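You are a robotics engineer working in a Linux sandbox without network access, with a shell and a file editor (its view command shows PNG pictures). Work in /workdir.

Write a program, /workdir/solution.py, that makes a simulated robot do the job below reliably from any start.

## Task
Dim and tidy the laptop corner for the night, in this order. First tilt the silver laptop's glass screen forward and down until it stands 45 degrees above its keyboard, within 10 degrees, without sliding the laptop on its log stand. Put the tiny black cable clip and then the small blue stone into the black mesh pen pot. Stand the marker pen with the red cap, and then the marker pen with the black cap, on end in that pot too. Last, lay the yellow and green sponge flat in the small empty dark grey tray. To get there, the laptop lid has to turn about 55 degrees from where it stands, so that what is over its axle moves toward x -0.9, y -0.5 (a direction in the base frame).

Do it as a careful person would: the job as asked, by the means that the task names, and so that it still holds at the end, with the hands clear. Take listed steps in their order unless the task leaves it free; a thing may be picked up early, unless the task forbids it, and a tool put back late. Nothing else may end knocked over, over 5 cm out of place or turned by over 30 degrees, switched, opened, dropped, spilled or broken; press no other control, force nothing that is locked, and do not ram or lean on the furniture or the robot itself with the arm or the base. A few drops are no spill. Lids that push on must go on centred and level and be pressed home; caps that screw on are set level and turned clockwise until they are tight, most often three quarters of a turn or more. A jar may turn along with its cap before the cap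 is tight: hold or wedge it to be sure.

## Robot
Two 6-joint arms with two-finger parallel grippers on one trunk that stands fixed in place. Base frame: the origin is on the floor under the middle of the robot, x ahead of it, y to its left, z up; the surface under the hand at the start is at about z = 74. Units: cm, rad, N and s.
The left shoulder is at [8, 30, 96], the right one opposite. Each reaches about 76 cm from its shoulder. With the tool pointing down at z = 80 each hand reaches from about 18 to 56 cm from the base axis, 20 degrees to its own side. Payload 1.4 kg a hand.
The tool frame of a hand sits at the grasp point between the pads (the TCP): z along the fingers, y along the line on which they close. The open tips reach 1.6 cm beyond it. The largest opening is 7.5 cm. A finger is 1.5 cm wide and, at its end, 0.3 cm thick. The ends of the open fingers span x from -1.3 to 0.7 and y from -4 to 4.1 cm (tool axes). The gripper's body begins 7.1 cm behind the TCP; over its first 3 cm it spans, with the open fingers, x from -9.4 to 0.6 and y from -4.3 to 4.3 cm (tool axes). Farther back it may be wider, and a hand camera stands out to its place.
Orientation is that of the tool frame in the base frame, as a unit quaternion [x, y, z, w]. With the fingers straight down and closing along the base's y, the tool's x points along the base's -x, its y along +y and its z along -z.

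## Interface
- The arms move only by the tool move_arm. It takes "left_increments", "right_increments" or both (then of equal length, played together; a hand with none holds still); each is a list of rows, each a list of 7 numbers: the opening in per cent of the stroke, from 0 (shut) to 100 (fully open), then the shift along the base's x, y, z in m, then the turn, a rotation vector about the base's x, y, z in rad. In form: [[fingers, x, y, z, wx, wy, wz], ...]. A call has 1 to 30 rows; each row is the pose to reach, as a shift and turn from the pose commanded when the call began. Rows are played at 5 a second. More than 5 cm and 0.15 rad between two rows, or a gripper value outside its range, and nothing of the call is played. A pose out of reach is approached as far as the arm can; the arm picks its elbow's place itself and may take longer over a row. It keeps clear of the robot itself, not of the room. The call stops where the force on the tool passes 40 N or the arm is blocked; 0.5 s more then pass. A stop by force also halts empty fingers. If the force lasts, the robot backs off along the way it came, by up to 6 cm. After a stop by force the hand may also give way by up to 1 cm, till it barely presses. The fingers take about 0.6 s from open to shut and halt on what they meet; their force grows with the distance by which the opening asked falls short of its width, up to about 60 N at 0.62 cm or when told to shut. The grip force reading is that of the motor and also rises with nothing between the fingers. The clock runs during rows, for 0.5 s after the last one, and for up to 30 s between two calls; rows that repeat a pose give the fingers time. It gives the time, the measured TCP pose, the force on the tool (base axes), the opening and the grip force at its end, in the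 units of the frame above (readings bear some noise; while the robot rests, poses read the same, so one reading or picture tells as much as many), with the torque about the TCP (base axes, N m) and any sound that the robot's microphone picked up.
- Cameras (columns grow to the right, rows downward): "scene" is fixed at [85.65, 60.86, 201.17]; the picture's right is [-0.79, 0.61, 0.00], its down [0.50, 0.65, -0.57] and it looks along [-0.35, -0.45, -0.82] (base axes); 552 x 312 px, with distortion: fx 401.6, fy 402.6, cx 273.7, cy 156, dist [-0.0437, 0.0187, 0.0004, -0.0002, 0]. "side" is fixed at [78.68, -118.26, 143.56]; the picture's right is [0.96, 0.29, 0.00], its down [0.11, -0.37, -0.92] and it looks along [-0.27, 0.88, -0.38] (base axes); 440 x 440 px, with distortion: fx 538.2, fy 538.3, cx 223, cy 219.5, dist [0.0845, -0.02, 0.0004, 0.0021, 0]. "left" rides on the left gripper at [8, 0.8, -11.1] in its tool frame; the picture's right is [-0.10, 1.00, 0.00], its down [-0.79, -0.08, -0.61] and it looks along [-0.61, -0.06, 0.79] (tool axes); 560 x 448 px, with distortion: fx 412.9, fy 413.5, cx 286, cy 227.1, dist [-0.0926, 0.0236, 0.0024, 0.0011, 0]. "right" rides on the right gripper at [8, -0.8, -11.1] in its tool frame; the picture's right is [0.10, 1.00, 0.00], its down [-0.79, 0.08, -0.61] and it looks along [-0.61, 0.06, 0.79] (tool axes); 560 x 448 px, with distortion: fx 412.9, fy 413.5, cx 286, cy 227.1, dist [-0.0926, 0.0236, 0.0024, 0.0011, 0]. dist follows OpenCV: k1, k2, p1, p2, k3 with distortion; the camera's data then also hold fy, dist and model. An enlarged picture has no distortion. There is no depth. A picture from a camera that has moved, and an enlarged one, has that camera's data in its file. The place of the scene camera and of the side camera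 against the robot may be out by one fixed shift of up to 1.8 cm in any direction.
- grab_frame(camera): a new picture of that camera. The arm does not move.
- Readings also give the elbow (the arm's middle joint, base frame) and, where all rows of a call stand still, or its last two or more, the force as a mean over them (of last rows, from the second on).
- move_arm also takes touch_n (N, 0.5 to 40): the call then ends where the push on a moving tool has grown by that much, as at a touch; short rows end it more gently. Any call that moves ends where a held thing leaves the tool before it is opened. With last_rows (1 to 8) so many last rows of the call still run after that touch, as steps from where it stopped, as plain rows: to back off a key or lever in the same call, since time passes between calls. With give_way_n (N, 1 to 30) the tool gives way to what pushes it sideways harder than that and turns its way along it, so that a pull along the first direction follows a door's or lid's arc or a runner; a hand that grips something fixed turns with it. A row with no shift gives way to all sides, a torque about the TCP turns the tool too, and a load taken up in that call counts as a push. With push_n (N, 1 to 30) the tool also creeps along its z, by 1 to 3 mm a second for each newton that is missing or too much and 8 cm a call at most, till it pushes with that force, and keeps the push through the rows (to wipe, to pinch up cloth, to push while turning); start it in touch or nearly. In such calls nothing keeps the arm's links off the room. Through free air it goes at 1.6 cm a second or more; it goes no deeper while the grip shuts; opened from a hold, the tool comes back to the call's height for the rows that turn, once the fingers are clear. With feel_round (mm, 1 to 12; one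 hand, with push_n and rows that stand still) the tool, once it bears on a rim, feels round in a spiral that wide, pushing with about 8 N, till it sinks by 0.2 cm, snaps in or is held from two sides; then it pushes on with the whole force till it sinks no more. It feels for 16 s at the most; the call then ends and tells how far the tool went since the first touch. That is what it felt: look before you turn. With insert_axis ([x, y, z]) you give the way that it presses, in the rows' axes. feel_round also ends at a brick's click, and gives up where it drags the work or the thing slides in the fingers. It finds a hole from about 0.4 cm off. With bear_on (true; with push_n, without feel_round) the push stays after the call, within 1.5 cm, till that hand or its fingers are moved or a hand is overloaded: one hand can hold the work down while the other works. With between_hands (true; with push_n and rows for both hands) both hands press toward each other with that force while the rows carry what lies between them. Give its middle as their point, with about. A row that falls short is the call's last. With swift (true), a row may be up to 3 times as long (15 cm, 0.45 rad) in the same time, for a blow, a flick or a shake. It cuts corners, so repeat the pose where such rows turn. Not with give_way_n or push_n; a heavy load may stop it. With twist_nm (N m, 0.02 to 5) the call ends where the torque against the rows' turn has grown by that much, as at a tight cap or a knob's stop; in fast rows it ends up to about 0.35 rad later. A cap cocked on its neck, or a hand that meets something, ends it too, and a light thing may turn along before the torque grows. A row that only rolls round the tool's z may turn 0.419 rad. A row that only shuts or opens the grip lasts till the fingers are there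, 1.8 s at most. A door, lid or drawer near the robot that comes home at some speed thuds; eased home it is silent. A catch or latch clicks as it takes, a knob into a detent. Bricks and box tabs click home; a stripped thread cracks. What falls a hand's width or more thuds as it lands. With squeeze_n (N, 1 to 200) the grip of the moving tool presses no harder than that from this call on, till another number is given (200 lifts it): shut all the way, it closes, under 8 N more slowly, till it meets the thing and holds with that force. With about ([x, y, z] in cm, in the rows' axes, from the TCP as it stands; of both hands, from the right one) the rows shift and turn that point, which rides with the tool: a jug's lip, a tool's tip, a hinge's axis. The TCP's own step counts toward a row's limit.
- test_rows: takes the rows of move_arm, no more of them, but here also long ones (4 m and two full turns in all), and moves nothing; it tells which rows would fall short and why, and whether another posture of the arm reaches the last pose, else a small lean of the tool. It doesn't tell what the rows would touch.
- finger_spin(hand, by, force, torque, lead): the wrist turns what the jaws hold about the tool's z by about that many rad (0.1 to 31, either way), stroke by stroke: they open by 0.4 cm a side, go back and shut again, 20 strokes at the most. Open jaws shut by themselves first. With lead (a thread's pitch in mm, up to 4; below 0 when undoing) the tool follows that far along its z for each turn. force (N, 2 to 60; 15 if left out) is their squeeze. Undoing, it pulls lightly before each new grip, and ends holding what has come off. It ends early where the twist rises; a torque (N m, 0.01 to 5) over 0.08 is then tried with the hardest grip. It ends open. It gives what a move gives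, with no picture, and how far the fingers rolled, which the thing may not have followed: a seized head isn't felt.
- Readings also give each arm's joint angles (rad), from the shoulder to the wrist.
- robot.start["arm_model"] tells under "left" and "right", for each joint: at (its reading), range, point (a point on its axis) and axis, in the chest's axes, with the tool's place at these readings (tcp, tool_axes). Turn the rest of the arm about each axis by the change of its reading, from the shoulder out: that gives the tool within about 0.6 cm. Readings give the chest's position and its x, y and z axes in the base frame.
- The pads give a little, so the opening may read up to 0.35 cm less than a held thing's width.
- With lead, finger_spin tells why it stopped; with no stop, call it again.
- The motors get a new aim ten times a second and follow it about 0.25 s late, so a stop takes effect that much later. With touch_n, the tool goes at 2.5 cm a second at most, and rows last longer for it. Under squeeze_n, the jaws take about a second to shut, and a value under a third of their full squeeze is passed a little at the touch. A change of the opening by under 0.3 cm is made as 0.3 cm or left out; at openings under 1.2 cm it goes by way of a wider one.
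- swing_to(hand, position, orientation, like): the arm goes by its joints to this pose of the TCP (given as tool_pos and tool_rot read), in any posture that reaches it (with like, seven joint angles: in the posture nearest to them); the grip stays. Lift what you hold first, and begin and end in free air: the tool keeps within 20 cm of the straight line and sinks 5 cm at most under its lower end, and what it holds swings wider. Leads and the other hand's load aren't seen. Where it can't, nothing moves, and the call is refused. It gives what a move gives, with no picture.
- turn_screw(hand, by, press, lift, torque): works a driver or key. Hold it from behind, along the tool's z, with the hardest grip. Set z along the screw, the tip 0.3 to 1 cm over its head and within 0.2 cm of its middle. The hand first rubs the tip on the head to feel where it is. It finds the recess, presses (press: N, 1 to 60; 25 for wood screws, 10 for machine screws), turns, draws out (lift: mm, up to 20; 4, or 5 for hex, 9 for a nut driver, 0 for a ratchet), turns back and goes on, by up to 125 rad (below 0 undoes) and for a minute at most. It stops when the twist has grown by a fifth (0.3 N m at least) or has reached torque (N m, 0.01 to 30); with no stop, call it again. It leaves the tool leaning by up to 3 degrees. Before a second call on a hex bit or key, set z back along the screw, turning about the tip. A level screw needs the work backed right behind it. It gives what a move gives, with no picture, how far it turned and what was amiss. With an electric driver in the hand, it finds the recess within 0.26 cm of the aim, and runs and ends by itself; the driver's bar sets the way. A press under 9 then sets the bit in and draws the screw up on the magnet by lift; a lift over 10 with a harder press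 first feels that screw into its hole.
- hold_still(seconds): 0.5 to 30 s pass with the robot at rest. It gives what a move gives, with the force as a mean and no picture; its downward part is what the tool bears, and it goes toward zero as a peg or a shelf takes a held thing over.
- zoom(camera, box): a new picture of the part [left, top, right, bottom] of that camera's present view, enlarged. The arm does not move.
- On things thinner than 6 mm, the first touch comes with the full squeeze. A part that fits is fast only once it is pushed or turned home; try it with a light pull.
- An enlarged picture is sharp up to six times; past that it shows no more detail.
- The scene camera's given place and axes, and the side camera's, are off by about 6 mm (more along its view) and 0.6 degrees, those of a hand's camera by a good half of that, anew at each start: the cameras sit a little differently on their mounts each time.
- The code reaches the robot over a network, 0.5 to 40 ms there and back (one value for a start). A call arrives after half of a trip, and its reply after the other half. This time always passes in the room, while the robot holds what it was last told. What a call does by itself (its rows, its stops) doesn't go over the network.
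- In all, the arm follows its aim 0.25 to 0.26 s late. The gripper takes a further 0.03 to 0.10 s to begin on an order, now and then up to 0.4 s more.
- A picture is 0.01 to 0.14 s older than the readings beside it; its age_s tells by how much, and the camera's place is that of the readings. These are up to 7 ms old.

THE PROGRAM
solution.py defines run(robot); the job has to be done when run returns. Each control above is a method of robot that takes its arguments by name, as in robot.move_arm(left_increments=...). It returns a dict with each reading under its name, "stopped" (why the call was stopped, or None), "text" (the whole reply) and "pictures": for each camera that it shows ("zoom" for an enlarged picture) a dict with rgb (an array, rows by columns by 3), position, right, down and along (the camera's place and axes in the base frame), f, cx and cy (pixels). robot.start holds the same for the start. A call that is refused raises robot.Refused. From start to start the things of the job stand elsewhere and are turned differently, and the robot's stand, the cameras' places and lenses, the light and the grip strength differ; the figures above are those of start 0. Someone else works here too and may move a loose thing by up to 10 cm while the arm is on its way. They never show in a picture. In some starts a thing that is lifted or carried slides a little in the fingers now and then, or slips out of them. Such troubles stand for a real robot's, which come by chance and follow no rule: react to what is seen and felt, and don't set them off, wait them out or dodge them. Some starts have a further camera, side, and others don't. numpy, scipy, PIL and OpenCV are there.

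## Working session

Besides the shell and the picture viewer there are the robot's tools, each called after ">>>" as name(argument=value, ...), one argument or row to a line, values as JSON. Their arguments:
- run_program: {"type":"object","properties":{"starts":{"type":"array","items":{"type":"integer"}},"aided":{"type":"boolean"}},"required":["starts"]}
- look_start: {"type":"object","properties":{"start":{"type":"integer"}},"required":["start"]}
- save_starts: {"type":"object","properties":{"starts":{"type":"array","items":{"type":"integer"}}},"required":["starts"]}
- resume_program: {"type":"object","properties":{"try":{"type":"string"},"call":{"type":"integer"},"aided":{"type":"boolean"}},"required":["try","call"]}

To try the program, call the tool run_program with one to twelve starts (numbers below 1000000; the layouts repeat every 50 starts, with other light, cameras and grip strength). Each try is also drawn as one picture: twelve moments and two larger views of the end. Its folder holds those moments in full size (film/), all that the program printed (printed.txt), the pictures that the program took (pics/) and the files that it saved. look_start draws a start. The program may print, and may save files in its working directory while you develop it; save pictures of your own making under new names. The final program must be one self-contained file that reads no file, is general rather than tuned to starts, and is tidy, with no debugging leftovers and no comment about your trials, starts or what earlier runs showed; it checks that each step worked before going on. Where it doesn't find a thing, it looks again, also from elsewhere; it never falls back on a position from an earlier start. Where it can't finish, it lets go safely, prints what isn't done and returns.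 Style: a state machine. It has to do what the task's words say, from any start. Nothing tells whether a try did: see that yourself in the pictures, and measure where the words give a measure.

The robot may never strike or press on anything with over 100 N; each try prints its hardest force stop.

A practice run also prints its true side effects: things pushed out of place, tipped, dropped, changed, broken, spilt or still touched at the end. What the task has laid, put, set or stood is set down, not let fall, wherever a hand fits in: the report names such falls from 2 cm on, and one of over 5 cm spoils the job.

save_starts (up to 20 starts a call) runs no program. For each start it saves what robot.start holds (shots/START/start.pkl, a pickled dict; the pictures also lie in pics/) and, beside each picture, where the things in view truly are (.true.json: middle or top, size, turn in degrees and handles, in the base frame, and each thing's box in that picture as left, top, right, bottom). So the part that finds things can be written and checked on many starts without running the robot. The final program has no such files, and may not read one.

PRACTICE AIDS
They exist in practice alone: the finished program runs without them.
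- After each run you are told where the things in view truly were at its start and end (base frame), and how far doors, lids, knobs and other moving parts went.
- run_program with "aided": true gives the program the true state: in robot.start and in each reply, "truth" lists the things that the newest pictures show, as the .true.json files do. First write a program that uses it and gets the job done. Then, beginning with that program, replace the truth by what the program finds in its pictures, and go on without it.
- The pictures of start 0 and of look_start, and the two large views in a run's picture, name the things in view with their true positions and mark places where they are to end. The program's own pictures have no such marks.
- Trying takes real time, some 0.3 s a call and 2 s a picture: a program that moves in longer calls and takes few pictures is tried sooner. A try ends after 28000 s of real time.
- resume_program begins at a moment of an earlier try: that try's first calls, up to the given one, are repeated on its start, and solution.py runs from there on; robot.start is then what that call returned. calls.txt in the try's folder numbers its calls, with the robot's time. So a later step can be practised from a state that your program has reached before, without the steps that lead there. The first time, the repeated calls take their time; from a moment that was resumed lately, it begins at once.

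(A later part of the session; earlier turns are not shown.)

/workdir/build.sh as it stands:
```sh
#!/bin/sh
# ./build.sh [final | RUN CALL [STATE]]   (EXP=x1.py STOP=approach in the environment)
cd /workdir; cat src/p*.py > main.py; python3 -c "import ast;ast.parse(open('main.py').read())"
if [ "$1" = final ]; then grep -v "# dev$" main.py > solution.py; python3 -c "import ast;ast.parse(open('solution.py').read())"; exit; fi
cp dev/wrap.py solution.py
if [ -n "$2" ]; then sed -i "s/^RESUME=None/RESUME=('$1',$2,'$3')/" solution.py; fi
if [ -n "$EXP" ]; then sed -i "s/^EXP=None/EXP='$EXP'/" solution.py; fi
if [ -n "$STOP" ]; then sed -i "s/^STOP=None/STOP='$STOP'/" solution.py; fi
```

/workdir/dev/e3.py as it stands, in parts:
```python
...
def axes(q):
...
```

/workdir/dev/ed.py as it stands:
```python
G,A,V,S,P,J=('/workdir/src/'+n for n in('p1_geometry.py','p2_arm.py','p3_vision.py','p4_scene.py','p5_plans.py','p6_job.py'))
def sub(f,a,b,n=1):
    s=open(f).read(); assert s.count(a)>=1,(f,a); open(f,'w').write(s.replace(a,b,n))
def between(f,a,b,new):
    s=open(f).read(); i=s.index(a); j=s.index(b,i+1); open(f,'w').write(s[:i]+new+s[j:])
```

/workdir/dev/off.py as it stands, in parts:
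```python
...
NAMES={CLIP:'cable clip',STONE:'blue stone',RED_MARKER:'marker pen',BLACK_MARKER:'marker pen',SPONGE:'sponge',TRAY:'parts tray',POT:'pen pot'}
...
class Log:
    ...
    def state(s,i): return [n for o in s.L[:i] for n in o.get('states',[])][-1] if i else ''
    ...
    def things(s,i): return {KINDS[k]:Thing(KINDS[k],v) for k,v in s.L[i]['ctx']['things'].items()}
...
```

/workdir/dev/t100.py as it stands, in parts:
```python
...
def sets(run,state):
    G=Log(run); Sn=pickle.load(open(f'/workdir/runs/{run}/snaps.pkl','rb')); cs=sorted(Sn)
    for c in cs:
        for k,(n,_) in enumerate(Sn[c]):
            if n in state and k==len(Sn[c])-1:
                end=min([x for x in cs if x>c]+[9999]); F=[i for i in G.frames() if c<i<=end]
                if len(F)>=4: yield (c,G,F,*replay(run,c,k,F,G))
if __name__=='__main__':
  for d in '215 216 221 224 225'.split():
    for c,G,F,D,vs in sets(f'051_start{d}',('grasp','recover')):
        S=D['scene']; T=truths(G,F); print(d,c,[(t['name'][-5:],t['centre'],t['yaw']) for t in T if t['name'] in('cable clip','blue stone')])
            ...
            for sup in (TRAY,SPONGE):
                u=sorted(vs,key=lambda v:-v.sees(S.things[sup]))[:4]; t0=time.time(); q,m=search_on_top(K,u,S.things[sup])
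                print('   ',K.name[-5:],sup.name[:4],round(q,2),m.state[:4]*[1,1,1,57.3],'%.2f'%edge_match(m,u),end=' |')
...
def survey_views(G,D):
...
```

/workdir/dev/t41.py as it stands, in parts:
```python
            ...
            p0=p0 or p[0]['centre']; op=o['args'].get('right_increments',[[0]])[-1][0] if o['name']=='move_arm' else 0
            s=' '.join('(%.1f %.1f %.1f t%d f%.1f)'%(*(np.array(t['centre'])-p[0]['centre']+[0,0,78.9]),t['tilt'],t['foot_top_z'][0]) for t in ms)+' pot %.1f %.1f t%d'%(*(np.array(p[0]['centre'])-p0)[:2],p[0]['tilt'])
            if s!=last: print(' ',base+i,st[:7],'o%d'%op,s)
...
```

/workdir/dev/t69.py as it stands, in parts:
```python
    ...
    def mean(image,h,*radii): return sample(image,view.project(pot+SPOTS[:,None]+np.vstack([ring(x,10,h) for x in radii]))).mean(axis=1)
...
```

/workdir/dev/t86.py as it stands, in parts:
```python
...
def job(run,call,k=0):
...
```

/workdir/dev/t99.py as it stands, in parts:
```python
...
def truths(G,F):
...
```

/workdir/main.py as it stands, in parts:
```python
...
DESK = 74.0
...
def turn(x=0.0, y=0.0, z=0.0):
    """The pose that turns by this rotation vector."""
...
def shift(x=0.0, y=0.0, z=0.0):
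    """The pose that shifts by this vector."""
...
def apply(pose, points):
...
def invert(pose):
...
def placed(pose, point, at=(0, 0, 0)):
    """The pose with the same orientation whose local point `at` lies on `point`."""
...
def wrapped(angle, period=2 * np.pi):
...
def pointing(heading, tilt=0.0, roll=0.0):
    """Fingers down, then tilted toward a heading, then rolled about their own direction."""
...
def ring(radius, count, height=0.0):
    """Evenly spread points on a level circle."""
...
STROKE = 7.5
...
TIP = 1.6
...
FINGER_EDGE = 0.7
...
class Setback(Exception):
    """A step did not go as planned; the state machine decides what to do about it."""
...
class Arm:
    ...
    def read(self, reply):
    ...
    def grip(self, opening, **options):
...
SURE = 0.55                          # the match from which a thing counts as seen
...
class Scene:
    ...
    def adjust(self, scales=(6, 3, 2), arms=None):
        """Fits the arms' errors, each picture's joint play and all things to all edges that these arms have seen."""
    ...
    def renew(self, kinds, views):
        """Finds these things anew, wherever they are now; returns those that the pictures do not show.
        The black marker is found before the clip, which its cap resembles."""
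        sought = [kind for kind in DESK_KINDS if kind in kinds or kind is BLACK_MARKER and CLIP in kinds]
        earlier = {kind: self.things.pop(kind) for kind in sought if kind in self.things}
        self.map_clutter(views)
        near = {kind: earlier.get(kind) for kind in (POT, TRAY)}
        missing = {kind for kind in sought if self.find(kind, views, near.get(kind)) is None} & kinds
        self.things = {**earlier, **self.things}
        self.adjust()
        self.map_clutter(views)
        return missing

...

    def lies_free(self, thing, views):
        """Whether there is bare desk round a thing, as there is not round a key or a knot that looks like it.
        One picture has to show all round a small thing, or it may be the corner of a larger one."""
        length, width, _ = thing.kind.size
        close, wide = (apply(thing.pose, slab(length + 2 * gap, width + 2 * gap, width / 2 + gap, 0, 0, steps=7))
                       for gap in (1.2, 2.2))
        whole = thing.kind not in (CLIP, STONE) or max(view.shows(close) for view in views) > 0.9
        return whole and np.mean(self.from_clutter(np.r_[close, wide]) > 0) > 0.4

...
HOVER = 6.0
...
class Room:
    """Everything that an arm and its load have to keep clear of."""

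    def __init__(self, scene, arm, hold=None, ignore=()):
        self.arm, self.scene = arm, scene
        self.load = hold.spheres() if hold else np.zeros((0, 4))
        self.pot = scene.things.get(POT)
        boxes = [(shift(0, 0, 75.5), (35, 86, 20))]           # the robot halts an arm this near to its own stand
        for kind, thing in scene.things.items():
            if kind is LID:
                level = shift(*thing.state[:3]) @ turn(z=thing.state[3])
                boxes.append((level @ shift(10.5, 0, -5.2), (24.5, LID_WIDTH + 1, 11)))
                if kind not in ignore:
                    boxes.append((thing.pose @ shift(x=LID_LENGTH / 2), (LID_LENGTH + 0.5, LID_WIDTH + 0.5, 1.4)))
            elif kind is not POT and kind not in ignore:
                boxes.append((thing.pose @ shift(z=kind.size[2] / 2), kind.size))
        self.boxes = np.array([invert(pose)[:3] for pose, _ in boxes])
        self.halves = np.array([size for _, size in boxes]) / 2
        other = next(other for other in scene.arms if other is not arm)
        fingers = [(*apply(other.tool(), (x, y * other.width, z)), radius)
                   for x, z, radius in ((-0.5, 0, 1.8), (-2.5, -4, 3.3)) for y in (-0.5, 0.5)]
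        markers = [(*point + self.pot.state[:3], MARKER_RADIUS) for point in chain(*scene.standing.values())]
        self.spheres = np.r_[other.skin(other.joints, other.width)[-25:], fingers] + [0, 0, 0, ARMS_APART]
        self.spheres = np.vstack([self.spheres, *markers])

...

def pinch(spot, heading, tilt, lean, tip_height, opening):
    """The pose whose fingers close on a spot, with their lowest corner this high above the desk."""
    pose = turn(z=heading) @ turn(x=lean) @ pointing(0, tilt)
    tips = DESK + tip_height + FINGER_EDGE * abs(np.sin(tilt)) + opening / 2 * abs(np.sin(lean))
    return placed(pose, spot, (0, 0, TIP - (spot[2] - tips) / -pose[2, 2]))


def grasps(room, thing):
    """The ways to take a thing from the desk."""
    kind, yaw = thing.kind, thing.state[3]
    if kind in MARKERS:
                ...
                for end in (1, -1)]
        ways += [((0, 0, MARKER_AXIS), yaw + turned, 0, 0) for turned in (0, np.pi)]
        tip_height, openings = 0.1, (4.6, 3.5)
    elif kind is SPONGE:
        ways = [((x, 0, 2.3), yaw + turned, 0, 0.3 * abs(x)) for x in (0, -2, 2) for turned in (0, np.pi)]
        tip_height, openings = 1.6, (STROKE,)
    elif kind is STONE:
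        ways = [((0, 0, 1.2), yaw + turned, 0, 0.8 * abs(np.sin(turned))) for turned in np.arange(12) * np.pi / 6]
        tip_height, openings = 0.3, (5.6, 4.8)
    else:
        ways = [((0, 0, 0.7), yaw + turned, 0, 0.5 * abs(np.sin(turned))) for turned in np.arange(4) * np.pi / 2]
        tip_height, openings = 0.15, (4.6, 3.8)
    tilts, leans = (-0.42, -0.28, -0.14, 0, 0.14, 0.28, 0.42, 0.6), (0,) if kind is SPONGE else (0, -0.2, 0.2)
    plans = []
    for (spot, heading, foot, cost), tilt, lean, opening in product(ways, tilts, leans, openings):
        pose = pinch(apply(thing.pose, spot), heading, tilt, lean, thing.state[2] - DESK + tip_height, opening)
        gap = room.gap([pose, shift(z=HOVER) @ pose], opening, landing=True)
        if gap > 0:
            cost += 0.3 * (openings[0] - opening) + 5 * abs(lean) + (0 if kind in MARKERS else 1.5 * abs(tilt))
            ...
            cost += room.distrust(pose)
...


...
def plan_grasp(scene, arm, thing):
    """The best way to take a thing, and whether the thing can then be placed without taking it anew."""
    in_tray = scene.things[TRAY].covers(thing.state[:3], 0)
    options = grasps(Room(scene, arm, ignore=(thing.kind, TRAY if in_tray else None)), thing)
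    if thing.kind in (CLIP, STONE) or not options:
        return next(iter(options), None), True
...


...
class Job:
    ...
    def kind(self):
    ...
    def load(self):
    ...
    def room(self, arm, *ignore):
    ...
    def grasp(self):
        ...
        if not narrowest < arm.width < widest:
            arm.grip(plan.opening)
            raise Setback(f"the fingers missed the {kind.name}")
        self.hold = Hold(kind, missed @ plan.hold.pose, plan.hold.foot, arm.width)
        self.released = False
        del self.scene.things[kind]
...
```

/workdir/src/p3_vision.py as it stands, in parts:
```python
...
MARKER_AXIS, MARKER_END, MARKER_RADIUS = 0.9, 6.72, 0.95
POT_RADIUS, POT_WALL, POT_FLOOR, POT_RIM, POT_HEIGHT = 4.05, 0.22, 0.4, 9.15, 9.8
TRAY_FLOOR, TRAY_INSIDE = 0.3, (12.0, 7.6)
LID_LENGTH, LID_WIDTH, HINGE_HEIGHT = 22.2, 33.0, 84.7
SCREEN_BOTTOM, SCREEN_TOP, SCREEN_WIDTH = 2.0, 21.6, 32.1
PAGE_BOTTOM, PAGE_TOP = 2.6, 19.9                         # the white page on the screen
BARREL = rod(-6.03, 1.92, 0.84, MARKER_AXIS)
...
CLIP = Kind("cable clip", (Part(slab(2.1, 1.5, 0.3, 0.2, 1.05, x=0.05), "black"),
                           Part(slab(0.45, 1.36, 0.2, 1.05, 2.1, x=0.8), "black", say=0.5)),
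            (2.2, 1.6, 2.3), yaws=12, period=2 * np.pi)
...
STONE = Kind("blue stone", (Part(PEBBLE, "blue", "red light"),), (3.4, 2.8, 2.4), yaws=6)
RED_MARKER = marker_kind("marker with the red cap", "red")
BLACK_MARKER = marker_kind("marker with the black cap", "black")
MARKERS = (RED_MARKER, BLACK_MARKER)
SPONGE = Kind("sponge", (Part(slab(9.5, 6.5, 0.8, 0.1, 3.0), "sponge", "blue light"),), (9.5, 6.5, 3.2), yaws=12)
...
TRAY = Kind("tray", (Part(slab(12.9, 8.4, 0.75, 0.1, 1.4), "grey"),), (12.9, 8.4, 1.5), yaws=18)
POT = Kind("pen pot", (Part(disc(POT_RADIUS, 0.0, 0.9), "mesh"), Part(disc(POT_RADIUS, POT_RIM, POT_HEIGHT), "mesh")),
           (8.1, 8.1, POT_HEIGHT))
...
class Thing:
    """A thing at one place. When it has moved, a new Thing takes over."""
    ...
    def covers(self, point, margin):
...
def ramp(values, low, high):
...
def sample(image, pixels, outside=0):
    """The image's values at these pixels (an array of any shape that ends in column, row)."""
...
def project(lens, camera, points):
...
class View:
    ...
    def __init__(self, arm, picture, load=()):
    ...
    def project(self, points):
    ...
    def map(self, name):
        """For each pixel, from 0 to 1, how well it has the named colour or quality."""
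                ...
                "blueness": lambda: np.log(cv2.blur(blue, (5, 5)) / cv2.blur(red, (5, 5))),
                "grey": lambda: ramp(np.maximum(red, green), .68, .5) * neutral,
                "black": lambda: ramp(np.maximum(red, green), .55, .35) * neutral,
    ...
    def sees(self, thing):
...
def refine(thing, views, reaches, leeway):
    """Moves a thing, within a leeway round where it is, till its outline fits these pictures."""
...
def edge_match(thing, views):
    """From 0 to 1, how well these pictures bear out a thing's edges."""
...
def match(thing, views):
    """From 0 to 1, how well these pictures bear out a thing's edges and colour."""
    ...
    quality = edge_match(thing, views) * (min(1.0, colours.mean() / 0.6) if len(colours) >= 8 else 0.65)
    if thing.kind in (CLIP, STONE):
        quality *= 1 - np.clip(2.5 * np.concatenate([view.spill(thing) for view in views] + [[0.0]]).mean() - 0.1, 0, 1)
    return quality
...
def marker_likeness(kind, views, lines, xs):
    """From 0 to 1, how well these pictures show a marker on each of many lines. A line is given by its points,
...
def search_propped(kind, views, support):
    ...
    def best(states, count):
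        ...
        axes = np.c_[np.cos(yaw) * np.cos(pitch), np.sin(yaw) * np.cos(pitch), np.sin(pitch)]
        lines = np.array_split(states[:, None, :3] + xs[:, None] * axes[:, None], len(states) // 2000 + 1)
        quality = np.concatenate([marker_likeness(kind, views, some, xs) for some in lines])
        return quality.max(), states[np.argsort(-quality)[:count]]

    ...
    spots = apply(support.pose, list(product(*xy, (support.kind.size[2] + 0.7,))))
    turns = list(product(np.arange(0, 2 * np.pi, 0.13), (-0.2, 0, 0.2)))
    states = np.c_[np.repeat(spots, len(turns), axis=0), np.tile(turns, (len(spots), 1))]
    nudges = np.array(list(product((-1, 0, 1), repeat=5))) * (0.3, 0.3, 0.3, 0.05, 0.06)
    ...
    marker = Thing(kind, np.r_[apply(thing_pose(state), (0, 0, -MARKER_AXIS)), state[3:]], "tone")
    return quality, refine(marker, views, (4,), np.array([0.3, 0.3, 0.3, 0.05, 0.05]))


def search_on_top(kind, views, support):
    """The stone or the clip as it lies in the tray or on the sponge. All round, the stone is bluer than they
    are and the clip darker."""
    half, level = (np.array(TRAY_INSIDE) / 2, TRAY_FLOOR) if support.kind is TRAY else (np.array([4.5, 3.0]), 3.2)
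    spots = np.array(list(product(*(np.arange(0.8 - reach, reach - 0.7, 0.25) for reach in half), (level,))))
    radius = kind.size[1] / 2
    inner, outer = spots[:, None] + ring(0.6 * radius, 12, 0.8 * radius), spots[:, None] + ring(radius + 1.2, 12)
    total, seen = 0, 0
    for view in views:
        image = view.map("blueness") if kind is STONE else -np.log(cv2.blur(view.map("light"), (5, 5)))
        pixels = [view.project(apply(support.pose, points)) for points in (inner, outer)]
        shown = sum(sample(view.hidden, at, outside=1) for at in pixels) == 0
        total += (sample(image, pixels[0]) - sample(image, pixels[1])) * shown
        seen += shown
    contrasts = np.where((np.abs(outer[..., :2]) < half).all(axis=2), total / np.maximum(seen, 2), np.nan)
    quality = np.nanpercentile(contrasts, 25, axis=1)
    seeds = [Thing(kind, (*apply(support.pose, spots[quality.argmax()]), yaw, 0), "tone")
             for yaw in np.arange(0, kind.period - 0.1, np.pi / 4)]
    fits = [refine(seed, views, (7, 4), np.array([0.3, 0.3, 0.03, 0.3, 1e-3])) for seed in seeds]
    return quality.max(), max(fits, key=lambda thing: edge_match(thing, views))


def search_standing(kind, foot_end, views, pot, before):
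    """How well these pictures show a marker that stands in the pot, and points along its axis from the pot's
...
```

View /workdir/view/a.png

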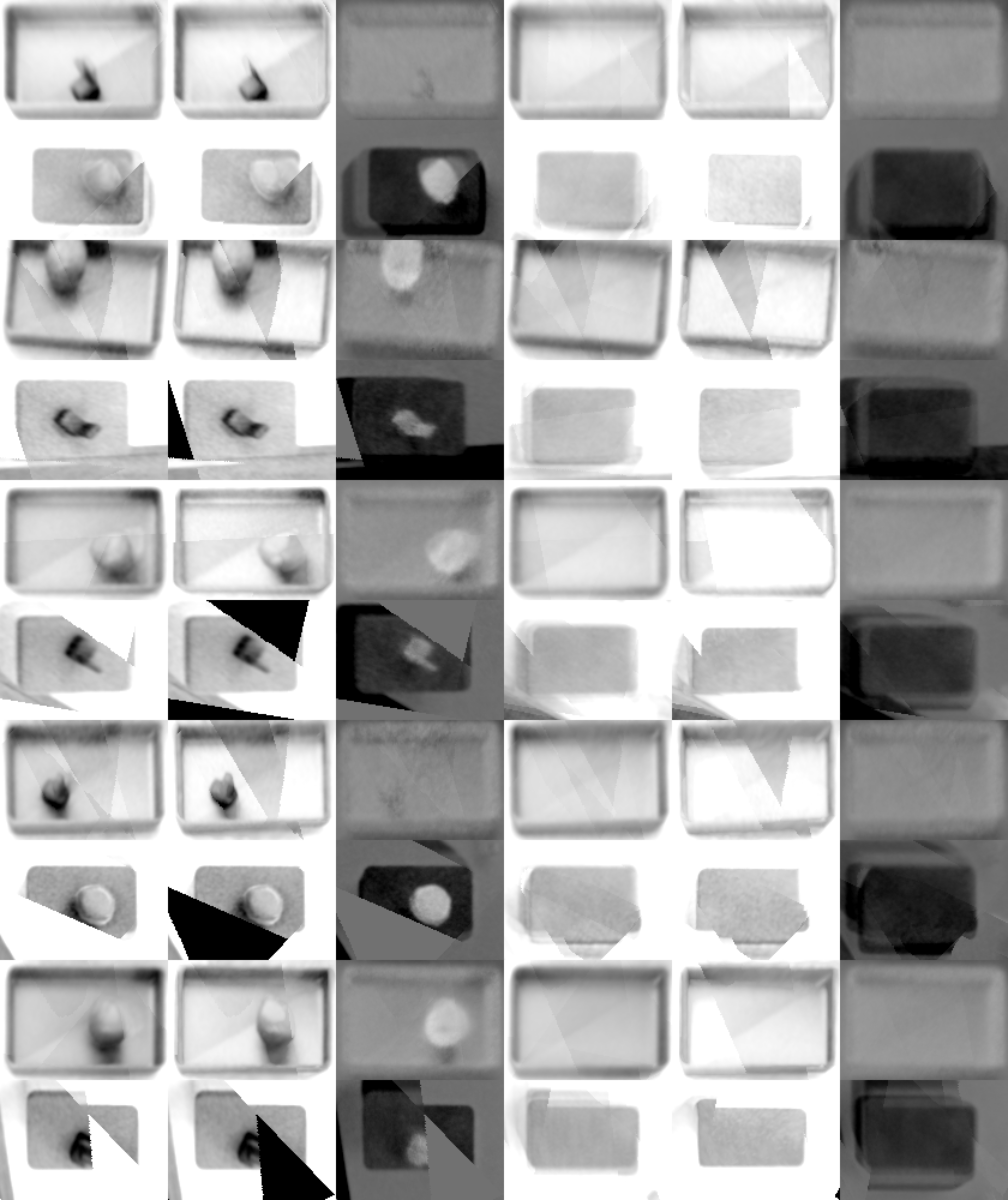

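```bash
cd /workdir; cat > /tmp/e.py <<'EOF'
from ed import *
between(V,'def search_on_top(','def search_standing(','''def search_on_top(kind, views, support):
    """The stone or the clip as it lies in the tray or on the sponge. The stone is bluer than they are and the
    clip darker."""
    half, level = (np.array(TRAY_INSIDE) / 2, TRAY_FLOOR) if support.kind is TRAY else ((4.75, 3.25), SPONGE.size[2])
    radius = kind.size[1] / 2
    spots = apply(support.pose, list(product(*(np.arange(radius - end, end - radius, 0.2) for end in half), (level,))))
    total, seen = 0, 0
    for view in views:
        pixels = view.project(spots[:, None] + np.r_[ring(0.4 * radius, 6, radius), ring(0.8 * radius, 12, radius)])
        tone, shown = sample(view.map("tone"), pixels).mean(axis=1), sample(view.hidden, pixels, 1).max(axis=1) == 0
        if shown.mean() > 0.3:
            contrast = (tone - np.median(tone[shown], axis=0)) @ ((0, -2, 2) if kind is STONE else (0, -1, 0))
            total, seen = total + contrast * shown, seen + shown
    quality = total / np.maximum(seen, 2)
    seeds = [Thing(kind, (*spots[quality.argmax()], yaw, 0), "tone") for yaw in np.arange(0, kind.period, np.pi / 4)]
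    fits = [refine(seed, views, (7, 4), np.array([0.3, 0.3, 0.03, 0.3, 1e-3])) for seed in seeds]
    return quality.max(), max(fits, key=lambda thing: edge_match(thing, views))


''')
EOF
PYTHONPATH=dev python3 /tmp/e.py; ./build.sh; cd dev; sed -i 's/u=sorted(vs,key=lambda v:-v.sees(S.things\[sup\]))\[:4\]/u=sorted(vs,key=lambda v:-v.sees(S.things[sup]))[:5]/' t100.py; cat > t102.py <<'EOF'
from t100 import *
import glob
part=int(sys.argv[1])
if part==0:
  for d in '215 216 221 224 225'.split():
    for c,G,F,D,vs in sets(f'051_start{d}',('grasp','recover')):
        S=D['scene']; T=truths(G,F); print(d,c,end=' ')
        for K in (CLIP,STONE):
            t=[t for t in T if t['name']==K.name][0]; sup=SPONGE if t['centre'][2]>77 else TRAY
            u=sorted(vs,key=lambda v:-v.sees(S.things[sup]))[:5]; q,m=search_on_top(K,u,S.things[sup])
            print(' ',K.name[-5:],sup.name[:4],round(q,2),m.state[:2]-t['centre'][:2],'yaw %4.0f'%np.degrees(wrapped(m.state[3]-np.radians(t['yaw']),K.period)),'%.2f'%edge_match(m,u),end=' |')
        print()
else:
  out=[]
  for run in sorted(glob.glob('/workdir/runs/04[4589]*')+glob.glob('/workdir/runs/050*')):
    run=run.split('/')[-1]
    for c,G,F,D,vs in sets(run,('search',)):
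        S=D['scene']
        if TRAY not in S.things or SPONGE not in S.things: continue
        out.append([search_on_top(K,sorted(vs,key=lambda v:-v.sees(S.things[sup]))[:5],S.things[sup])[0] for K in (CLIP,STONE) for sup in (TRAY,SPONGE)]); print(run,len(vs),np.array(out[-1]))
    G=Log(run); Sn=pickle.load(open(f'/workdir/runs/{run}/snaps.pkl','rb')); c=sorted(Sn)[1]; _,D=job(run,c); vs=survey_views(G,D); S=D['scene']
    out.append([search_on_top(K,sorted(vs,key=lambda v:-v.sees(S.things[sup]))[:5],S.things[sup])[0] for K in (CLIP,STONE) for sup in (TRAY,SPONGE)])
  print(np.percentile(out,(50,90,100),axis=0))
EOF
python3 t102.py 0 & python3 t102.py 1 > /tmp/neg.txt 2>&1; wait; cat /tmp/neg.txt
```

```text
215 57    clip tray 1.08 [-0.12  0.41] yaw   67 0.74 |  stone spon 0.85 [0.11 0.3 ] yaw  -13 0.69 |
215 80    clip tray 1.1 [0.04 0.47] yaw   89 0.65 |  stone spon 0.84 [0.33 0.28] yaw   26 0.62 |
215 103    clip tray 0.95 [0.06 0.28] yaw   -2 0.75 |  stone spon 0.77 [0.12 0.24] yaw  -12 0.71 |
216 56    clip spon 0.47 [-0.02  0.39] yaw  -10 0.88 |  stone tray 0.2 [-0.41  0.33] yaw    1 0.69 |
216 81    clip spon 0.48 [-0.46  1.  ] yaw  147 0.70 |  stone tray 0.19 [-0.12  0.47] yaw  -47 0.61 |
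216 105    clip spon 0.86 [-0.05  0.42] yaw   -5 0.88 |  stone tray 0.39 [0.07 0.45] yaw   -6 0.82 |
221 51    clip spon 0.5 [-0.19  0.39] yaw  -13 0.91 |  stone tray 0.31 [-0.22  0.42] yaw    5 0.72 |
221 74    clip spon 0.5 [-0.25  0.43] yaw   -5 0.94 |  stone tray 0.26 [-0.15  0.39] yaw   15 0.79 |
221 97    clip spon 0.89 [-0.19  0.48] yaw   -2 0.85 |  stone tray 0.27 [-0.17  0.33] yaw    9 0.65 |
224 51    clip tray 0.93 [-0.6   0.18] yaw   25 0.67 |  stone spon 0.36 [-0.09  0.47] yaw    6 0.94 |
224 77    clip tray 1.13 [-0.67  0.12] yaw   25 0.57 |  stone spon 0.35 [-0.03  0.45] yaw   10 0.91 |
224 130    clip tray 0.92 [-0.77  0.11] yaw -124 0.46 |  stone spon 0.74 [0.06 0.45] yaw    8 0.84 |
225 59    clip spon 0.47 [-0.11  0.48] yaw    6 0.77 |  stone tray 0.29 [-0.19  0.44] yaw  -86 0.70 |
225 82    clip spon 0.42 [-0.26  0.44] yaw    5 0.96 |  stone tray 0.3 [-0.1   0.41] yaw    5 0.69 |
225 105    clip spon 0.85 [-0.15  0.47] yaw    0 0.83 |  stone tray 0.3 [0.07 0.36] yaw  -40 0.67 |
Traceback (most recent call last):
  File "/workdir/dev/t102.py", line 22, in <module>
    out.append([search_on_top(K,sorted(vs,key=lambda v:-v.sees(S.things[sup]))[:5],S.things[sup])[0] for K in (CLIP,STONE) for sup in (TRAY,SPONGE)])
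                                ~~~~~~^^^^^^^^^^^^^^^^^^^^^^^^^^^^^^^^^^^^^^^^
  File "/workdir/dev/t102.py", line 22, in <lambda>
    out.append([search_on_top(K,sorted(vs,key=lambda v:-v.sees(S.things[sup]))[:5],S.things[sup])[0] for K in (CLIP,STONE) for sup in (TRAY,SPONGE)])
                                                               ~~~~~~~~^^^^^
KeyError: Kind(name='tray', parts=(Part(points=array([[ 6.45,  3.45,  0.1 ],
       [ 6.35,  3.83,  0.1 ],
       [ 6.08,  4.1 ,  0.1 ],
       [ 5.7 ,  4.2 ,  0.1 ],
       [-5.7 ,  4.2 ,  0.1 ],
       [-6.08,  4.1 ,  0.1 ],
       [-6.35,  3.83,  0.1 ],
       [-6.45,  3.45,  0.1 ],
       [-6.45, -3.45,  0.1 ],
       [-6.35, -3.83,  0.1 ],
       [-6.08, -4.1 ,  0.1 ],
       [-5.7 , -4.2 ,  0.1 ],
       [ 5.7 , -4.2 ,  0.1 ],
       [ 6.08, -4.1 ,  0.1 ],
       [ 6.35, -3.83,  0.1 ],
       [ 6.45, -3.45,  0.1 ],
       [ 6.45,  3.45,  1.4 ],
       [ 6.35,  3.83,  1.4 ],
       [ 6.08,  4.1 ,  1.4 ],
       [ 5.7 ,  4.2 ,  1.4 ],
       [-5.7 ,  4.2 ,  1.4 ],
       [-6.08,  4.1 ,  1.4 ],
       [-6.35,  3.83,  1.4 ],
       [-6.45,  3.45,  1.4 ],
       [-6.45, -3.45,  1.4 ],
       [-6.35, -3.83,  1.4 ],
       [-6.08, -4.1 ,  1.4 ],
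       [-5.7 , -4.2 ,  1.4 ],
       [ 5.7 , -4.2 ,  1.4 ],
       [ 6.08, -4.1 ,  1.4 ],
       [ 6.35, -3.83,  1.4 ],
       [ 6.45, -3.45,  1.4 ]]), colour='grey', cue='light', say=1.0),), size=(12.9, 8.4, 1.5), yaws=18, period=3.141592653589793)
```

```bash
cd /workdir/dev; python3 - <<'EOF'
s=open('t102.py').read()
s=s.replace("vs=survey_views(G,D); S=D['scene']\n","vs=survey_views(G,D); S=D['scene']\n    if TRAY not in S.things or SPONGE not in S.things: print(run,'missing',[k.name for k in DESK_KINDS if k not in S.things]); continue\n")
open('t102.py','w').write(s)
EOF
timeout 570 python3 t102.py 1 2>&1 | cut -c1-150 | tail -30
```

```text
044_start69 missing ['tray']
048_start83 14 [0.51 0.09 0.04 0.32]
050_start202 14 [0.45 0.09 0.08 0.32]
050_start203 14 [0.64 0.07 0.05 0.3 ]
050_start203 14 [0.65 0.07 0.06 0.3 ]
050_start206 14 [0.75 0.07 0.06 0.35]
050_start206 14 [0.75 0.07 0.06 0.34]
050_start211 14 [0.52 0.06 0.04 0.25]
050_start214 missing ['sponge', 'marker with the black cap']
[[0.6  0.07 0.05 0.29]
 [0.7  0.09 0.08 0.34]
 [0.75 0.17 0.09 0.35]]
```

```bash
cd /workdir; cat > /tmp/e.py <<'EOF'
from ed import *
between(V,'def search_on_top(','def search_standing(','''def search_on_top(kind, views, support):
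    """How well these pictures show the stone or the clip in the tray or on the sponge, and where. The stone is
    bluer than they are and the clip darker."""
    reach, level = ((4.4, 2.2), TRAY_FLOOR) if support.kind is TRAY else ((3.6, 2.1), SPONGE.size[2])
    spots = apply(support.pose, list(product(*(np.linspace(-end, end, 30) for end in reach), (level,))))
    radius, total, seen = kind.size[1] / 2, 0, 0
    for view in views:
        pixels = view.project(spots[:, None] + np.r_[ring(0.4 * radius, 6, radius), ring(0.8 * radius, 12, radius)])
        values = sample(view.map("blue tint" if kind is STONE else "darkness"), pixels).mean(axis=1)
        shown = sample(view.hidden, pixels, outside=1).max(axis=1) == 0
        if shown.mean() > 0.3:
            total, seen = total + (values - np.percentile(values[shown], 40)) * shown, seen + shown
    quality = total / np.maximum(seen, 1.3)
    seeds = [Thing(kind, (*spots[quality.argmax()], yaw, 0), "tone") for yaw in np.arange(0, kind.period, np.pi / 4)]
    fits = [refine(seed, views, (7, 4), np.array([0.4, 0.4, 0.03, 0.3, 1e-3])) for seed in seeds]
    return quality.max(), max(fits, key=lambda thing: edge_match(thing, views))


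''')
sub(V,'''                "grey": lambda''','''                "blue tint": lambda: ramp(cv2.blur(blue, (5, 5)) / cv2.blur(green, (5, 5)), 1.0, 1.3),
                "darkness": lambda: -np.log(self.map("light")),
                "grey": lambda''')
EOF
PYTHONPATH=dev python3 /tmp/e.py; ./build.sh; cd dev; python3 t102.py 0 & timeout 570 python3 t102.py 1 > /tmp/neg.txt 2>&1; wait; cut -c1-150 /tmp/neg.txt | tail -12
```

```text
215 57    clip tray 1.23 [-0.03  0.32] yaw   -0 0.79 |  stone spon 0.93 [0.18 0.29] yaw  -12 0.62 |
215 80    clip tray 1.22 [0.02 0.3 ] yaw   -1 0.73 |  stone spon 0.96 [0.06 0.27] yaw  -15 0.74 |
215 103    clip tray 1.26 [0.02 0.29] yaw   -6 0.76 |  stone spon 0.91 [0.06 0.24] yaw  -14 0.71 |
216 56    clip spon 0.83 [-0.03  0.78] yaw   99 0.65 |  stone tray 0.45 [-0.3   0.32] yaw    2 0.67 |
216 81    clip spon 0.84 [-0.31  0.42] yaw  -28 0.87 |  stone tray 0.59 [-0.18  0.49] yaw  -52 0.60 |
216 105    clip spon 1.03 [-0.26  0.43] yaw  160 0.71 |  stone tray 0.81 [0.01 0.46] yaw   -2 0.83 |
221 51    clip spon 0.95 [-0.16  0.39] yaw  -13 0.91 |  stone tray 0.63 [-0.2   0.42] yaw    9 0.72 |
221 74    clip spon 0.99 [-0.23  0.44] yaw   -4 0.95 |  stone tray 0.77 [-0.14  0.38] yaw   15 0.79 |
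221 97    clip spon 1.12 [-0.22  0.47] yaw   -3 0.86 |  stone tray 0.75 [-0.13  0.37] yaw   12 0.69 |
224 51    clip tray 1.42 [-0.55  0.18] yaw   23 0.68 |  stone spon 0.71 [-0.11  0.49] yaw    9 0.88 |
224 77    clip tray 1.74 [-0.65  0.11] yaw   26 0.61 |  stone spon 0.71 [-0.02  0.44] yaw    9 0.90 |
224 130    clip tray 1.46 [-0.42  0.22] yaw -125 0.58 |  stone spon 0.92 [0.06 0.46] yaw    7 0.81 |
225 59    clip spon 0.95 [-0.14  0.52] yaw    6 0.88 |  stone tray 0.5 [0.18 0.45] yaw    5 0.72 |
225 82    clip spon 0.85 [-0.27  0.47] yaw    4 0.97 |  stone tray 0.48 [0.2  0.45] yaw    0 0.74 |
225 105    clip spon 1.03 [-0.11  0.46] yaw   -3 0.79 |  stone tray 0.55 [0.33 0.38] yaw    3 0.64 |
044_start69 missing ['tray']
048_start83 14 [0.3  0.14 0.1  0.17]
050_start202 14 [0.24 0.12 0.2  0.14]
050_start203 14 [0.63 0.11 0.19 0.06]
050_start203 14 [0.63 0.09 0.21 0.05]
050_start206 14 [0.99 0.1  0.2  0.03]
050_start206 14 [0.92 0.1  0.2  0.03]
050_start211 14 [0.32 0.09 0.11 0.02]
050_start214 missing ['sponge', 'marker with the black cap']
[[0.34 0.09 0.12 0.03]
 [0.56 0.13 0.2  0.14]
 [0.99 0.16 0.25 0.24]]
```

```bash
cd /workdir; cat > /tmp/e.py <<'EOF'
from ed import *
sub(V,'"darkness": lambda: -np.log(self.map("light")),','"darkness": lambda: -0.5 * np.log(self.map("light")),')
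sub(V,'''    """How well these pictures show the stone or the clip in the tray or on the sponge, and where. The stone is
    bluer than they are and the clip darker."""''','''    """The stone or the clip as it lies in the tray or on the sponge, or None. The stone is bluer than they are
    and the clip darker."""''')
sub(V,'''    quality = total / np.maximum(seen, 1.3)
    seeds = [Thing(kind, (*spots[quality.argmax()], yaw, 0), "tone") for yaw in np.arange(0, kind.period, np.pi / 4)]
    fits = [refine(seed, views, (7, 4), np.array([0.4, 0.4, 0.03, 0.3, 1e-3])) for seed in seeds]
    return quality.max(), max(fits, key=lambda thing: edge_match(thing, views))
''','''    contrast = total / np.maximum(seen, 1.3)
    print("on top", round(contrast.max(), 2))  # dev
    if contrast.max() < 0.37:
        return None
    seeds = [Thing(kind, (*spots[contrast.argmax()], yaw, 0), "tone") for yaw in np.arange(0, kind.period, np.pi / 4)]
    fits = [refine(seed, views, (7, 4), np.array([0.4, 0.4, 0.03, 0.3, 1e-3])) for seed in seeds]
    return max(fits, key=lambda thing: edge_match(thing, views))
''')
sub(V,'''    return quality, refine(marker, views, (4,), np.array([0.3, 0.3, 0.3, 0.05, 0.05]))
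''','''    refine(marker, views, (4,), np.array([0.3, 0.3, 0.3, 0.05, 0.05]))
    print("propped", round(quality, 2), round(match(marker, views), 2), marker.state)  # dev
    return marker if quality > 0.68 and match(marker, views) > 0.8 * SURE else None
''')
sub(V,'    if thing.kind in (CLIP, STONE):\n        quality *=','    if thing.kind in (CLIP, STONE) and thing.cue is None:\n        quality *=')
sub(V,'TRAY_FLOOR, TRAY_INSIDE = 0.3, (12.0, 7.6)\n','''TRAY_FLOOR, TRAY_INSIDE = 0.3, (12.0, 7.6)
TRAY_WALLS = [wall for side in (-1, 1) for wall in (((6.25 * side, 0, 0.75), (0.4, 8.4, 1.5)),       # middle, size
                                                    ((0, 4.0 * side, 0.75), (12.9, 0.4, 1.5)))]
''')
sub(S,'''        self.things = {**earlier, **self.things}
        self.adjust()
''','''        missing -= {kind for kind in missing & {CLIP, STONE, *MARKERS} if len(views) > 4 and self.find_fallen(kind, views)}
        self.things = {**earlier, **self.things}
        self.adjust()
''')
sub(S,'''    def lies_free(self''','''    def find_fallen(self, kind, views):
        """Searches these pictures for a thing that has fallen onto the tray or the sponge, and takes note of it."""
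        for support in filter(None, map(self.things.get, (TRAY, SPONGE))):
            useful = sorted(views, key=lambda view: -view.sees(support))[:5]
            thing = (search_propped if kind in MARKERS else search_on_top)(kind, useful, support)
            if thing:
                self.things[kind] = thing
                return thing
        return None

    def lies_free(self''')
sub(P,'''    def __init__(self, scene, arm, hold=None, ignore=()):''','''    def __init__(self, scene, arm, hold=None, ignore=(), hollow_tray=False):''')
sub(P,'''            elif kind is not POT and kind not in ignore:
''','''            elif kind is TRAY and hollow_tray:
                boxes += [(thing.pose @ shift(*middle), size) for middle, size in TRAY_WALLS]
            elif kind is not POT and kind not in ignore:
''')
sub(P,'''def pinch(spot, heading, tilt, lean, tip_height, opening):
    """The pose whose fingers close on a spot, with their lowest corner this high above the desk."""
    pose = turn(z=heading) @ turn(x=lean) @ pointing(0, tilt)
    tips = DESK + tip_height + FINGER_EDGE * abs(np.sin(tilt)) + opening / 2 * abs(np.sin(lean))
    return placed(pose, spot, (0, 0, TIP - (spot[2] - tips) / -pose[2, 2]))
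''','''def pinch(spot, heading, tilt, lean, depth, opening):
    """The pose whose fingers close on a spot, with their lowest corner this far below it."""
    pose = turn(z=heading) @ turn(x=lean) @ pointing(0, tilt)
    beyond = depth - FINGER_EDGE * abs(np.sin(tilt)) - opening / 2 * abs(np.sin(lean))
    return placed(pose, spot, (0, 0, TIP + beyond / pose[2, 2]))
''')
sub(P,'"""The ways to take a thing from the desk."""','"""The ways to take a thing. Where it has fallen onto another, nothing may come between the closing fingers."""')
sub(P,'tip_height, openings = 0.1, (4.6, 3.5)','depth, openings = 0.8, (4.6, 3.5)')
sub(P,'tip_height, openings = 1.6, (STROKE,)','depth, openings = 0.7, (STROKE,)')
sub(P,'tip_height, openings = 0.3, (5.6, 4.8)','depth, openings = 0.9, (5.6, 4.8)')
sub(P,'tip_height, openings = 0.15, (4.6, 3.8)','depth, openings = 0.55, (4.6, 3.8)')
sub(P,'''        pose = pinch(apply(thing.pose, spot), heading, tilt, lean, thing.state[2] - DESK + tip_height, opening)
        gap = room.gap([pose, shift(z=HOVER) @ pose], opening, landing=True)
''','''        pose = pinch(apply(thing.pose, spot), heading, tilt, lean, depth, opening)
        gap = room.gap([pose, shift(z=HOVER) @ pose], opening, landing=True)
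        if gap > 0 and thing.cue:
            gap = min(gap, *(room.gap([pose], width, True) for width in np.linspace(kind.size[1], opening, 3)[:2]))
''')
sub(P,'''    in_tray = scene.things[TRAY].covers(thing.state[:3], 0)
    options = grasps(Room(scene, arm, ignore=(thing.kind, TRAY if in_tray else None)), thing)
''','''    under = [kind for kind in (TRAY, SPONGE) if kind in scene.things and scene.things[kind].covers(thing.state[:3], 0)]
    in_tray = thing.cue and thing.kind is not SPONGE
    options = grasps(Room(scene, arm, ignore=(thing.kind, *under), hollow_tray=in_tray), thing)
''')
sub(J,'''            arm.grip(plan.opening)
            raise Setback(f"the fingers missed''','''            arm.grip(plan.opening)
            if self.scene.things[kind].cue:
                self.lost.add(kind)
            raise Setback(f"the fingers missed''')
EOF
PYTHONPATH=dev python3 /tmp/e.py; ./build.sh; cd dev; cat > t103.py <<'EOF'
from t100 import *
def report(tag,D,vs,K,T):
    S=D['scene']; S.things.pop(K,None); t0=time.time(); miss=S.renew({K},vs); t1=time.time()
    if miss: print(tag,K.name,'MISSING'); return
    t=S.things[K]; mid=apply(t.pose,(0,0,.9)); tt=min([x for x in T if x['name']==NAMES[K]],key=lambda x:np.hypot(*(mid-x['centre'])[:2]))
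    p,direct=plan_grasp(S,D['right'],t)
    print(tag,K.name[-9:],t.cue,'err',mid-tt['centre'],'yaw %.0f pitch %.2f'%(np.degrees(wrapped(t.state[3]-np.radians(tt['yaw']),K.period)),t.state[4]),'ztop',tt.get('foot_top_z'),'%.0fs'%(t1-t0),
      p and ('score %.1f at %s open %.1f tilt %.2f'%(p.score,apply(invert(t.pose),apply(p.pose,(0,0,TIP))),p.opening,np.arccos(-p.pose[2,2]))),direct,'%.0fs'%(time.time()-t1))
    S.things.pop(K)
part=int(sys.argv[1])
if part==0:
  for d,K in (('215',BLACK_MARKER),('216',RED_MARKER),('221',RED_MARKER)):
    c,G,F,D,vs=list(sets(f'051_start{d}',('grasp','recover')))[-1]; T=truths(G,F)
    report(d,D,vs[:6],K,T)
    for k in (CLIP,STONE): report(d,D,vs[:6],k,T)
else:
  for d,K in (('224',BLACK_MARKER),('225',BLACK_MARKER)):
    c,G,F,D,vs=list(sets(f'051_start{d}',('grasp','recover')))[-1]; T=truths(G,F)
    report(d,D,vs[:6],K,T)
    for k in (CLIP,STONE): report(d,D,vs[:6],k,T)
  for d,K in (('203',BLACK_MARKER),('206',RED_MARKER)):
    c,G,F,D,vs=list(sets(f'050_start{d}',('search',)))[-2]; report(d,D,vs[:6],K,truths(G,F))
EOF
python3 t103.py 0 > /tmp/a.txt 2>&1 & python3 t103.py 1 > /tmp/b.txt 2>&1; wait; cat /tmp/a.txt /tmp/b.txt | cut -c1-220
```

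```text
propped 0.77 0.65 [ 57.88 -28.8   75.24   4.15  -0.03]
215 black cap tone err [ 0.26  0.58 -0.16] yaw 1 pitch -0.03 ztop [74.9, 77.7] 4s score 7.4 at [4.66 0.   0.29] open 3.5 tilt 0.28 True 3s
on top 0.5
215 able clip tone err [ 0.15  0.33 -0.3 ] yaw -8 pitch 0.00 ztop [74.4, 76.7] 3s None True 0s
on top 0.04
on top 0.9
215 lue stone tone err [ 0.1   0.3  -0.28] yaw 23 pitch 0.00 ztop [77.2, 79.6] 1s score 2.4 at [-0.  -0.   0.3] open 5.6 tilt 0.00 True 3s
propped 0.88 0.84 [ 53.32 -24.02  75.19   1.52  -0.12]
216 e red cap tone err [-0.28  0.29 -0.02] yaw -1 pitch -0.12 ztop [74.1, 78.0] 4s score 8.2 at [-4.58  0.    0.32] open 4.6 tilt 0.28 True 3s
on top 0.73
216 able clip tone err [ 27.45 -13.66  -3.2 ] yaw 2 pitch -0.00 ztop [77.2, 79.5] 3s score -0.5 at [-0.1  -0.    0.34] open 4.6 tilt 0.28 True 0s
on top 0.76
216 lue stone tone err [ 0.01  0.45 -0.4 ] yaw -5 pitch 0.00 ztop [74.4, 76.8] 1s score -1.1 at [-0.18 -0.1   0.49] open 4.8 tilt 0.28 True 1s
propped 0.98 0.85 [ 45.72 -30.98  75.13   4.36   0.13]
221 e red cap tone err [ 0.06  0.53 -0.27] yaw 1 pitch 0.13 ztop [74.0, 78.5] 4s score 7.5 at [ 4.83 -0.    0.19] open 4.6 tilt 0.14 True 6s
on top 0.44
221 able clip tone err [16.41 -5.4  -3.19] yaw -91 pitch -0.00 ztop [77.2, 79.5] 3s score -0.6 at [0.   0.   0.15] open 3.8 tilt 0.00 True 1s
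on top 0.73
221 lue stone tone err [-0.11  0.42 -0.39] yaw 12 pitch -0.00 ztop [74.4, 76.8] 1s score -0.5 at [0.  0.  0.3] open 4.8 tilt 0.00 True 2s
propped 0.85 0.73 [ 56.43 -26.86  75.39   4.39   0.11]
224 black cap tone err [-0.04  0.33 -0.12] yaw 3 pitch 0.11 ztop [74.0, 78.7] 5s score 9.2 at [4.73 0.   0.1 ] open 4.6 tilt 0.00 True 5s
on top 0.76
224 able clip tone err [-0.21  0.25 -0.29] yaw -127 pitch -0.00 ztop [74.4, 76.7] 3s score 0.3 at [0.1  0.   0.34] open 3.8 tilt 0.28 True 0s
on top 0.3
on top 0.71
224 lue stone tone err [-0.19  0.27 -0.26] yaw -76 pitch 0.00 ztop [77.2, 79.6] 1s score 2.4 at [-0.   0.   0.3] open 5.6 tilt 0.00 True 3s
propped 0.82 0.68 [ 52.86 -17.79  75.41   4.74  -0.22]
225 black cap tone err [0.16 0.31 0.19] yaw 7 pitch -0.22 ztop [74.0, 78.1] 4s score 0.1 at [-5.    0.    0.45] open 4.6 tilt 0.60 False 1s
on top 0.47
225 able clip tone err [24.63  1.1  -3.2 ] yaw 129 pitch -0.00 ztop [77.2, 79.5] 3s score -0.2 at [0.   0.   0.15] open 4.6 tilt 0.00 True 1s
on top 0.6
225 lue stone tone err [ 0.22  0.4  -0.39] yaw 1 pitch 0.00 ztop [74.4, 76.8] 1s score 0.2 at [-0.11  0.    0.4 ] open 5.6 tilt 0.14 True 2s
propped 0.87 0.77 [ 53.27 -28.47  75.36   6.04  -0.12]
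203 black cap tone err [0.18 0.3  0.06] yaw 0 pitch -0.12 ztop [74.0, 78.3] 4s score 0.3 at [5.14 0.   0.53] open 4.6 tilt 0.60 False 2s
propped 0.86 0.69 [ 50.6  -29.86  75.21   5.48  -0.26]
206 e red cap tone err [ 0.67 -0.32 -0.22] yaw 5 pitch -0.26 ztop [74.0, 78.5] 4s score 4.5 at [-4.78 -0.01  0.85] open 4.6 tilt 0.46 True 3s
```

```bash
cd /workdir; cat > /tmp/e.py <<'EOF'
from ed import *
sub(V,'''        lines = np.array_split(states[:, None, :3] + xs[:, None] * axes[:, None], len(states) // 2000 + 1)
        quality = np.concatenate([marker_likeness(kind, views, some, xs) for some in lines])
''','''        lines = states[:, None, :3] + xs[:, None] * axes[:, None]
        batches = np.array_split(lines, len(lines) // 2000 + 1)
        sunk = np.maximum(DESK + MARKER_AXIS - lines[..., 2].min(axis=1), 0)
        quality = np.concatenate([marker_likeness(kind, views, batch, xs) for batch in batches]) - 0.3 * sunk
''')
sub(V,'(-0.2, 0, 0.2)))\n    states','(-0.17, 0, 0.17)))\n    states')
sub(P,'''        ways = [((0, 0, 0.7), yaw + turned, 0, 0.5 * abs(np.sin(turned))) for turned in np.arange(4) * np.pi / 2]
''','''        ways = [((0, 0, 0.7), yaw + k * np.pi / 4, 0, cost) for k, cost in enumerate((0, 3, 0.5, 3) * 2)]
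''')
sub(S,'''        missing -= {kind for kind in missing & {CLIP, STONE, *MARKERS} if len(views) > 4 and self.find_fallen(kind, views)}
''','''        if len(views) > 4:
            missing -= {kind for kind in missing & {CLIP, STONE, *MARKERS} if self.find_fallen(kind, views)}
''')
EOF
PYTHONPATH=dev python3 /tmp/e.py; ./build.sh; cd dev; python3 t103.py 0 > /tmp/a.txt 2>&1 & python3 t103.py 1 > /tmp/b.txt 2>&1; wait; cat /tmp/a.txt /tmp/b.txt | cut -c1-220 | grep -v "stone\|on top\|216 able\|221 able\|225 able"; grep -o "\[[0-9]* t[0-9]*\] search" ../runs/050_start203/trace.txt; cd ..; ./build.sh 050_start206 94
```

```text
propped 0.77 0.65 [ 57.88 -28.8   75.24   4.15  -0.03]
215 black cap tone err [ 0.26  0.58 -0.16] yaw 1 pitch -0.03 ztop [74.9, 77.7] 5s score 7.4 at [4.66 0.   0.29] open 3.5 tilt 0.28 True 3s
215 able clip tone err [ 0.15  0.33 -0.3 ] yaw -8 pitch 0.00 ztop [74.4, 76.7] 3s score -2.9 at [ 0.07 -0.07  0.34] open 4.6 tilt 0.28 True 1s
propped 0.89 0.82 [ 53.35 -23.98  75.15   1.53  -0.1 ]
216 e red cap tone err [-0.24  0.31 -0.06] yaw -0 pitch -0.10 ztop [74.1, 78.0] 4s score 8.1 at [-4.58 -0.    0.31] open 4.6 tilt 0.28 True 3s
propped 0.98 0.85 [ 45.73 -30.99  75.14   4.36   0.13]
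221 e red cap tone err [ 0.07  0.52 -0.27] yaw 1 pitch 0.13 ztop [74.0, 78.5] 4s score 7.5 at [4.83 0.   0.19] open 4.6 tilt 0.14 True 6s
propped 0.85 0.73 [ 56.43 -26.86  75.39   4.39   0.11]
224 black cap tone err [-0.04  0.33 -0.12] yaw 3 pitch 0.11 ztop [74.0, 78.7] 5s score 9.2 at [4.73 0.   0.1 ] open 4.6 tilt 0.00 True 5s
224 able clip tone err [-0.21  0.25 -0.29] yaw -127 pitch -0.00 ztop [74.4, 76.7] 3s score 0.3 at [0.1  0.   0.34] open 3.8 tilt 0.28 True 1s
propped 0.82 0.68 [ 52.86 -17.79  75.41   4.74  -0.22]
225 black cap tone err [0.16 0.31 0.19] yaw 7 pitch -0.22 ztop [74.0, 78.1] 4s score 0.1 at [-5.    0.    0.45] open 4.6 tilt 0.60 False 1s
propped 0.87 0.77 [ 53.27 -28.47  75.36   6.04  -0.12]
203 black cap tone err [0.18 0.3  0.06] yaw 0 pitch -0.12 ztop [74.0, 78.3] 4s score 0.3 at [5.14 0.   0.53] open 4.6 tilt 0.60 False 2s
propped 0.86 0.68 [ 50.58 -29.82  75.21   5.46  -0.25]
206 e red cap tone err [ 0.63 -0.28 -0.22] yaw 4 pitch -0.25 ztop [74.0, 78.5] 4s score 5.1 at [-4.78 -0.01  0.85] open 4.6 tilt 0.46 True 3s
[95 t286] search
[162 t506] search
[190 t585] search
```

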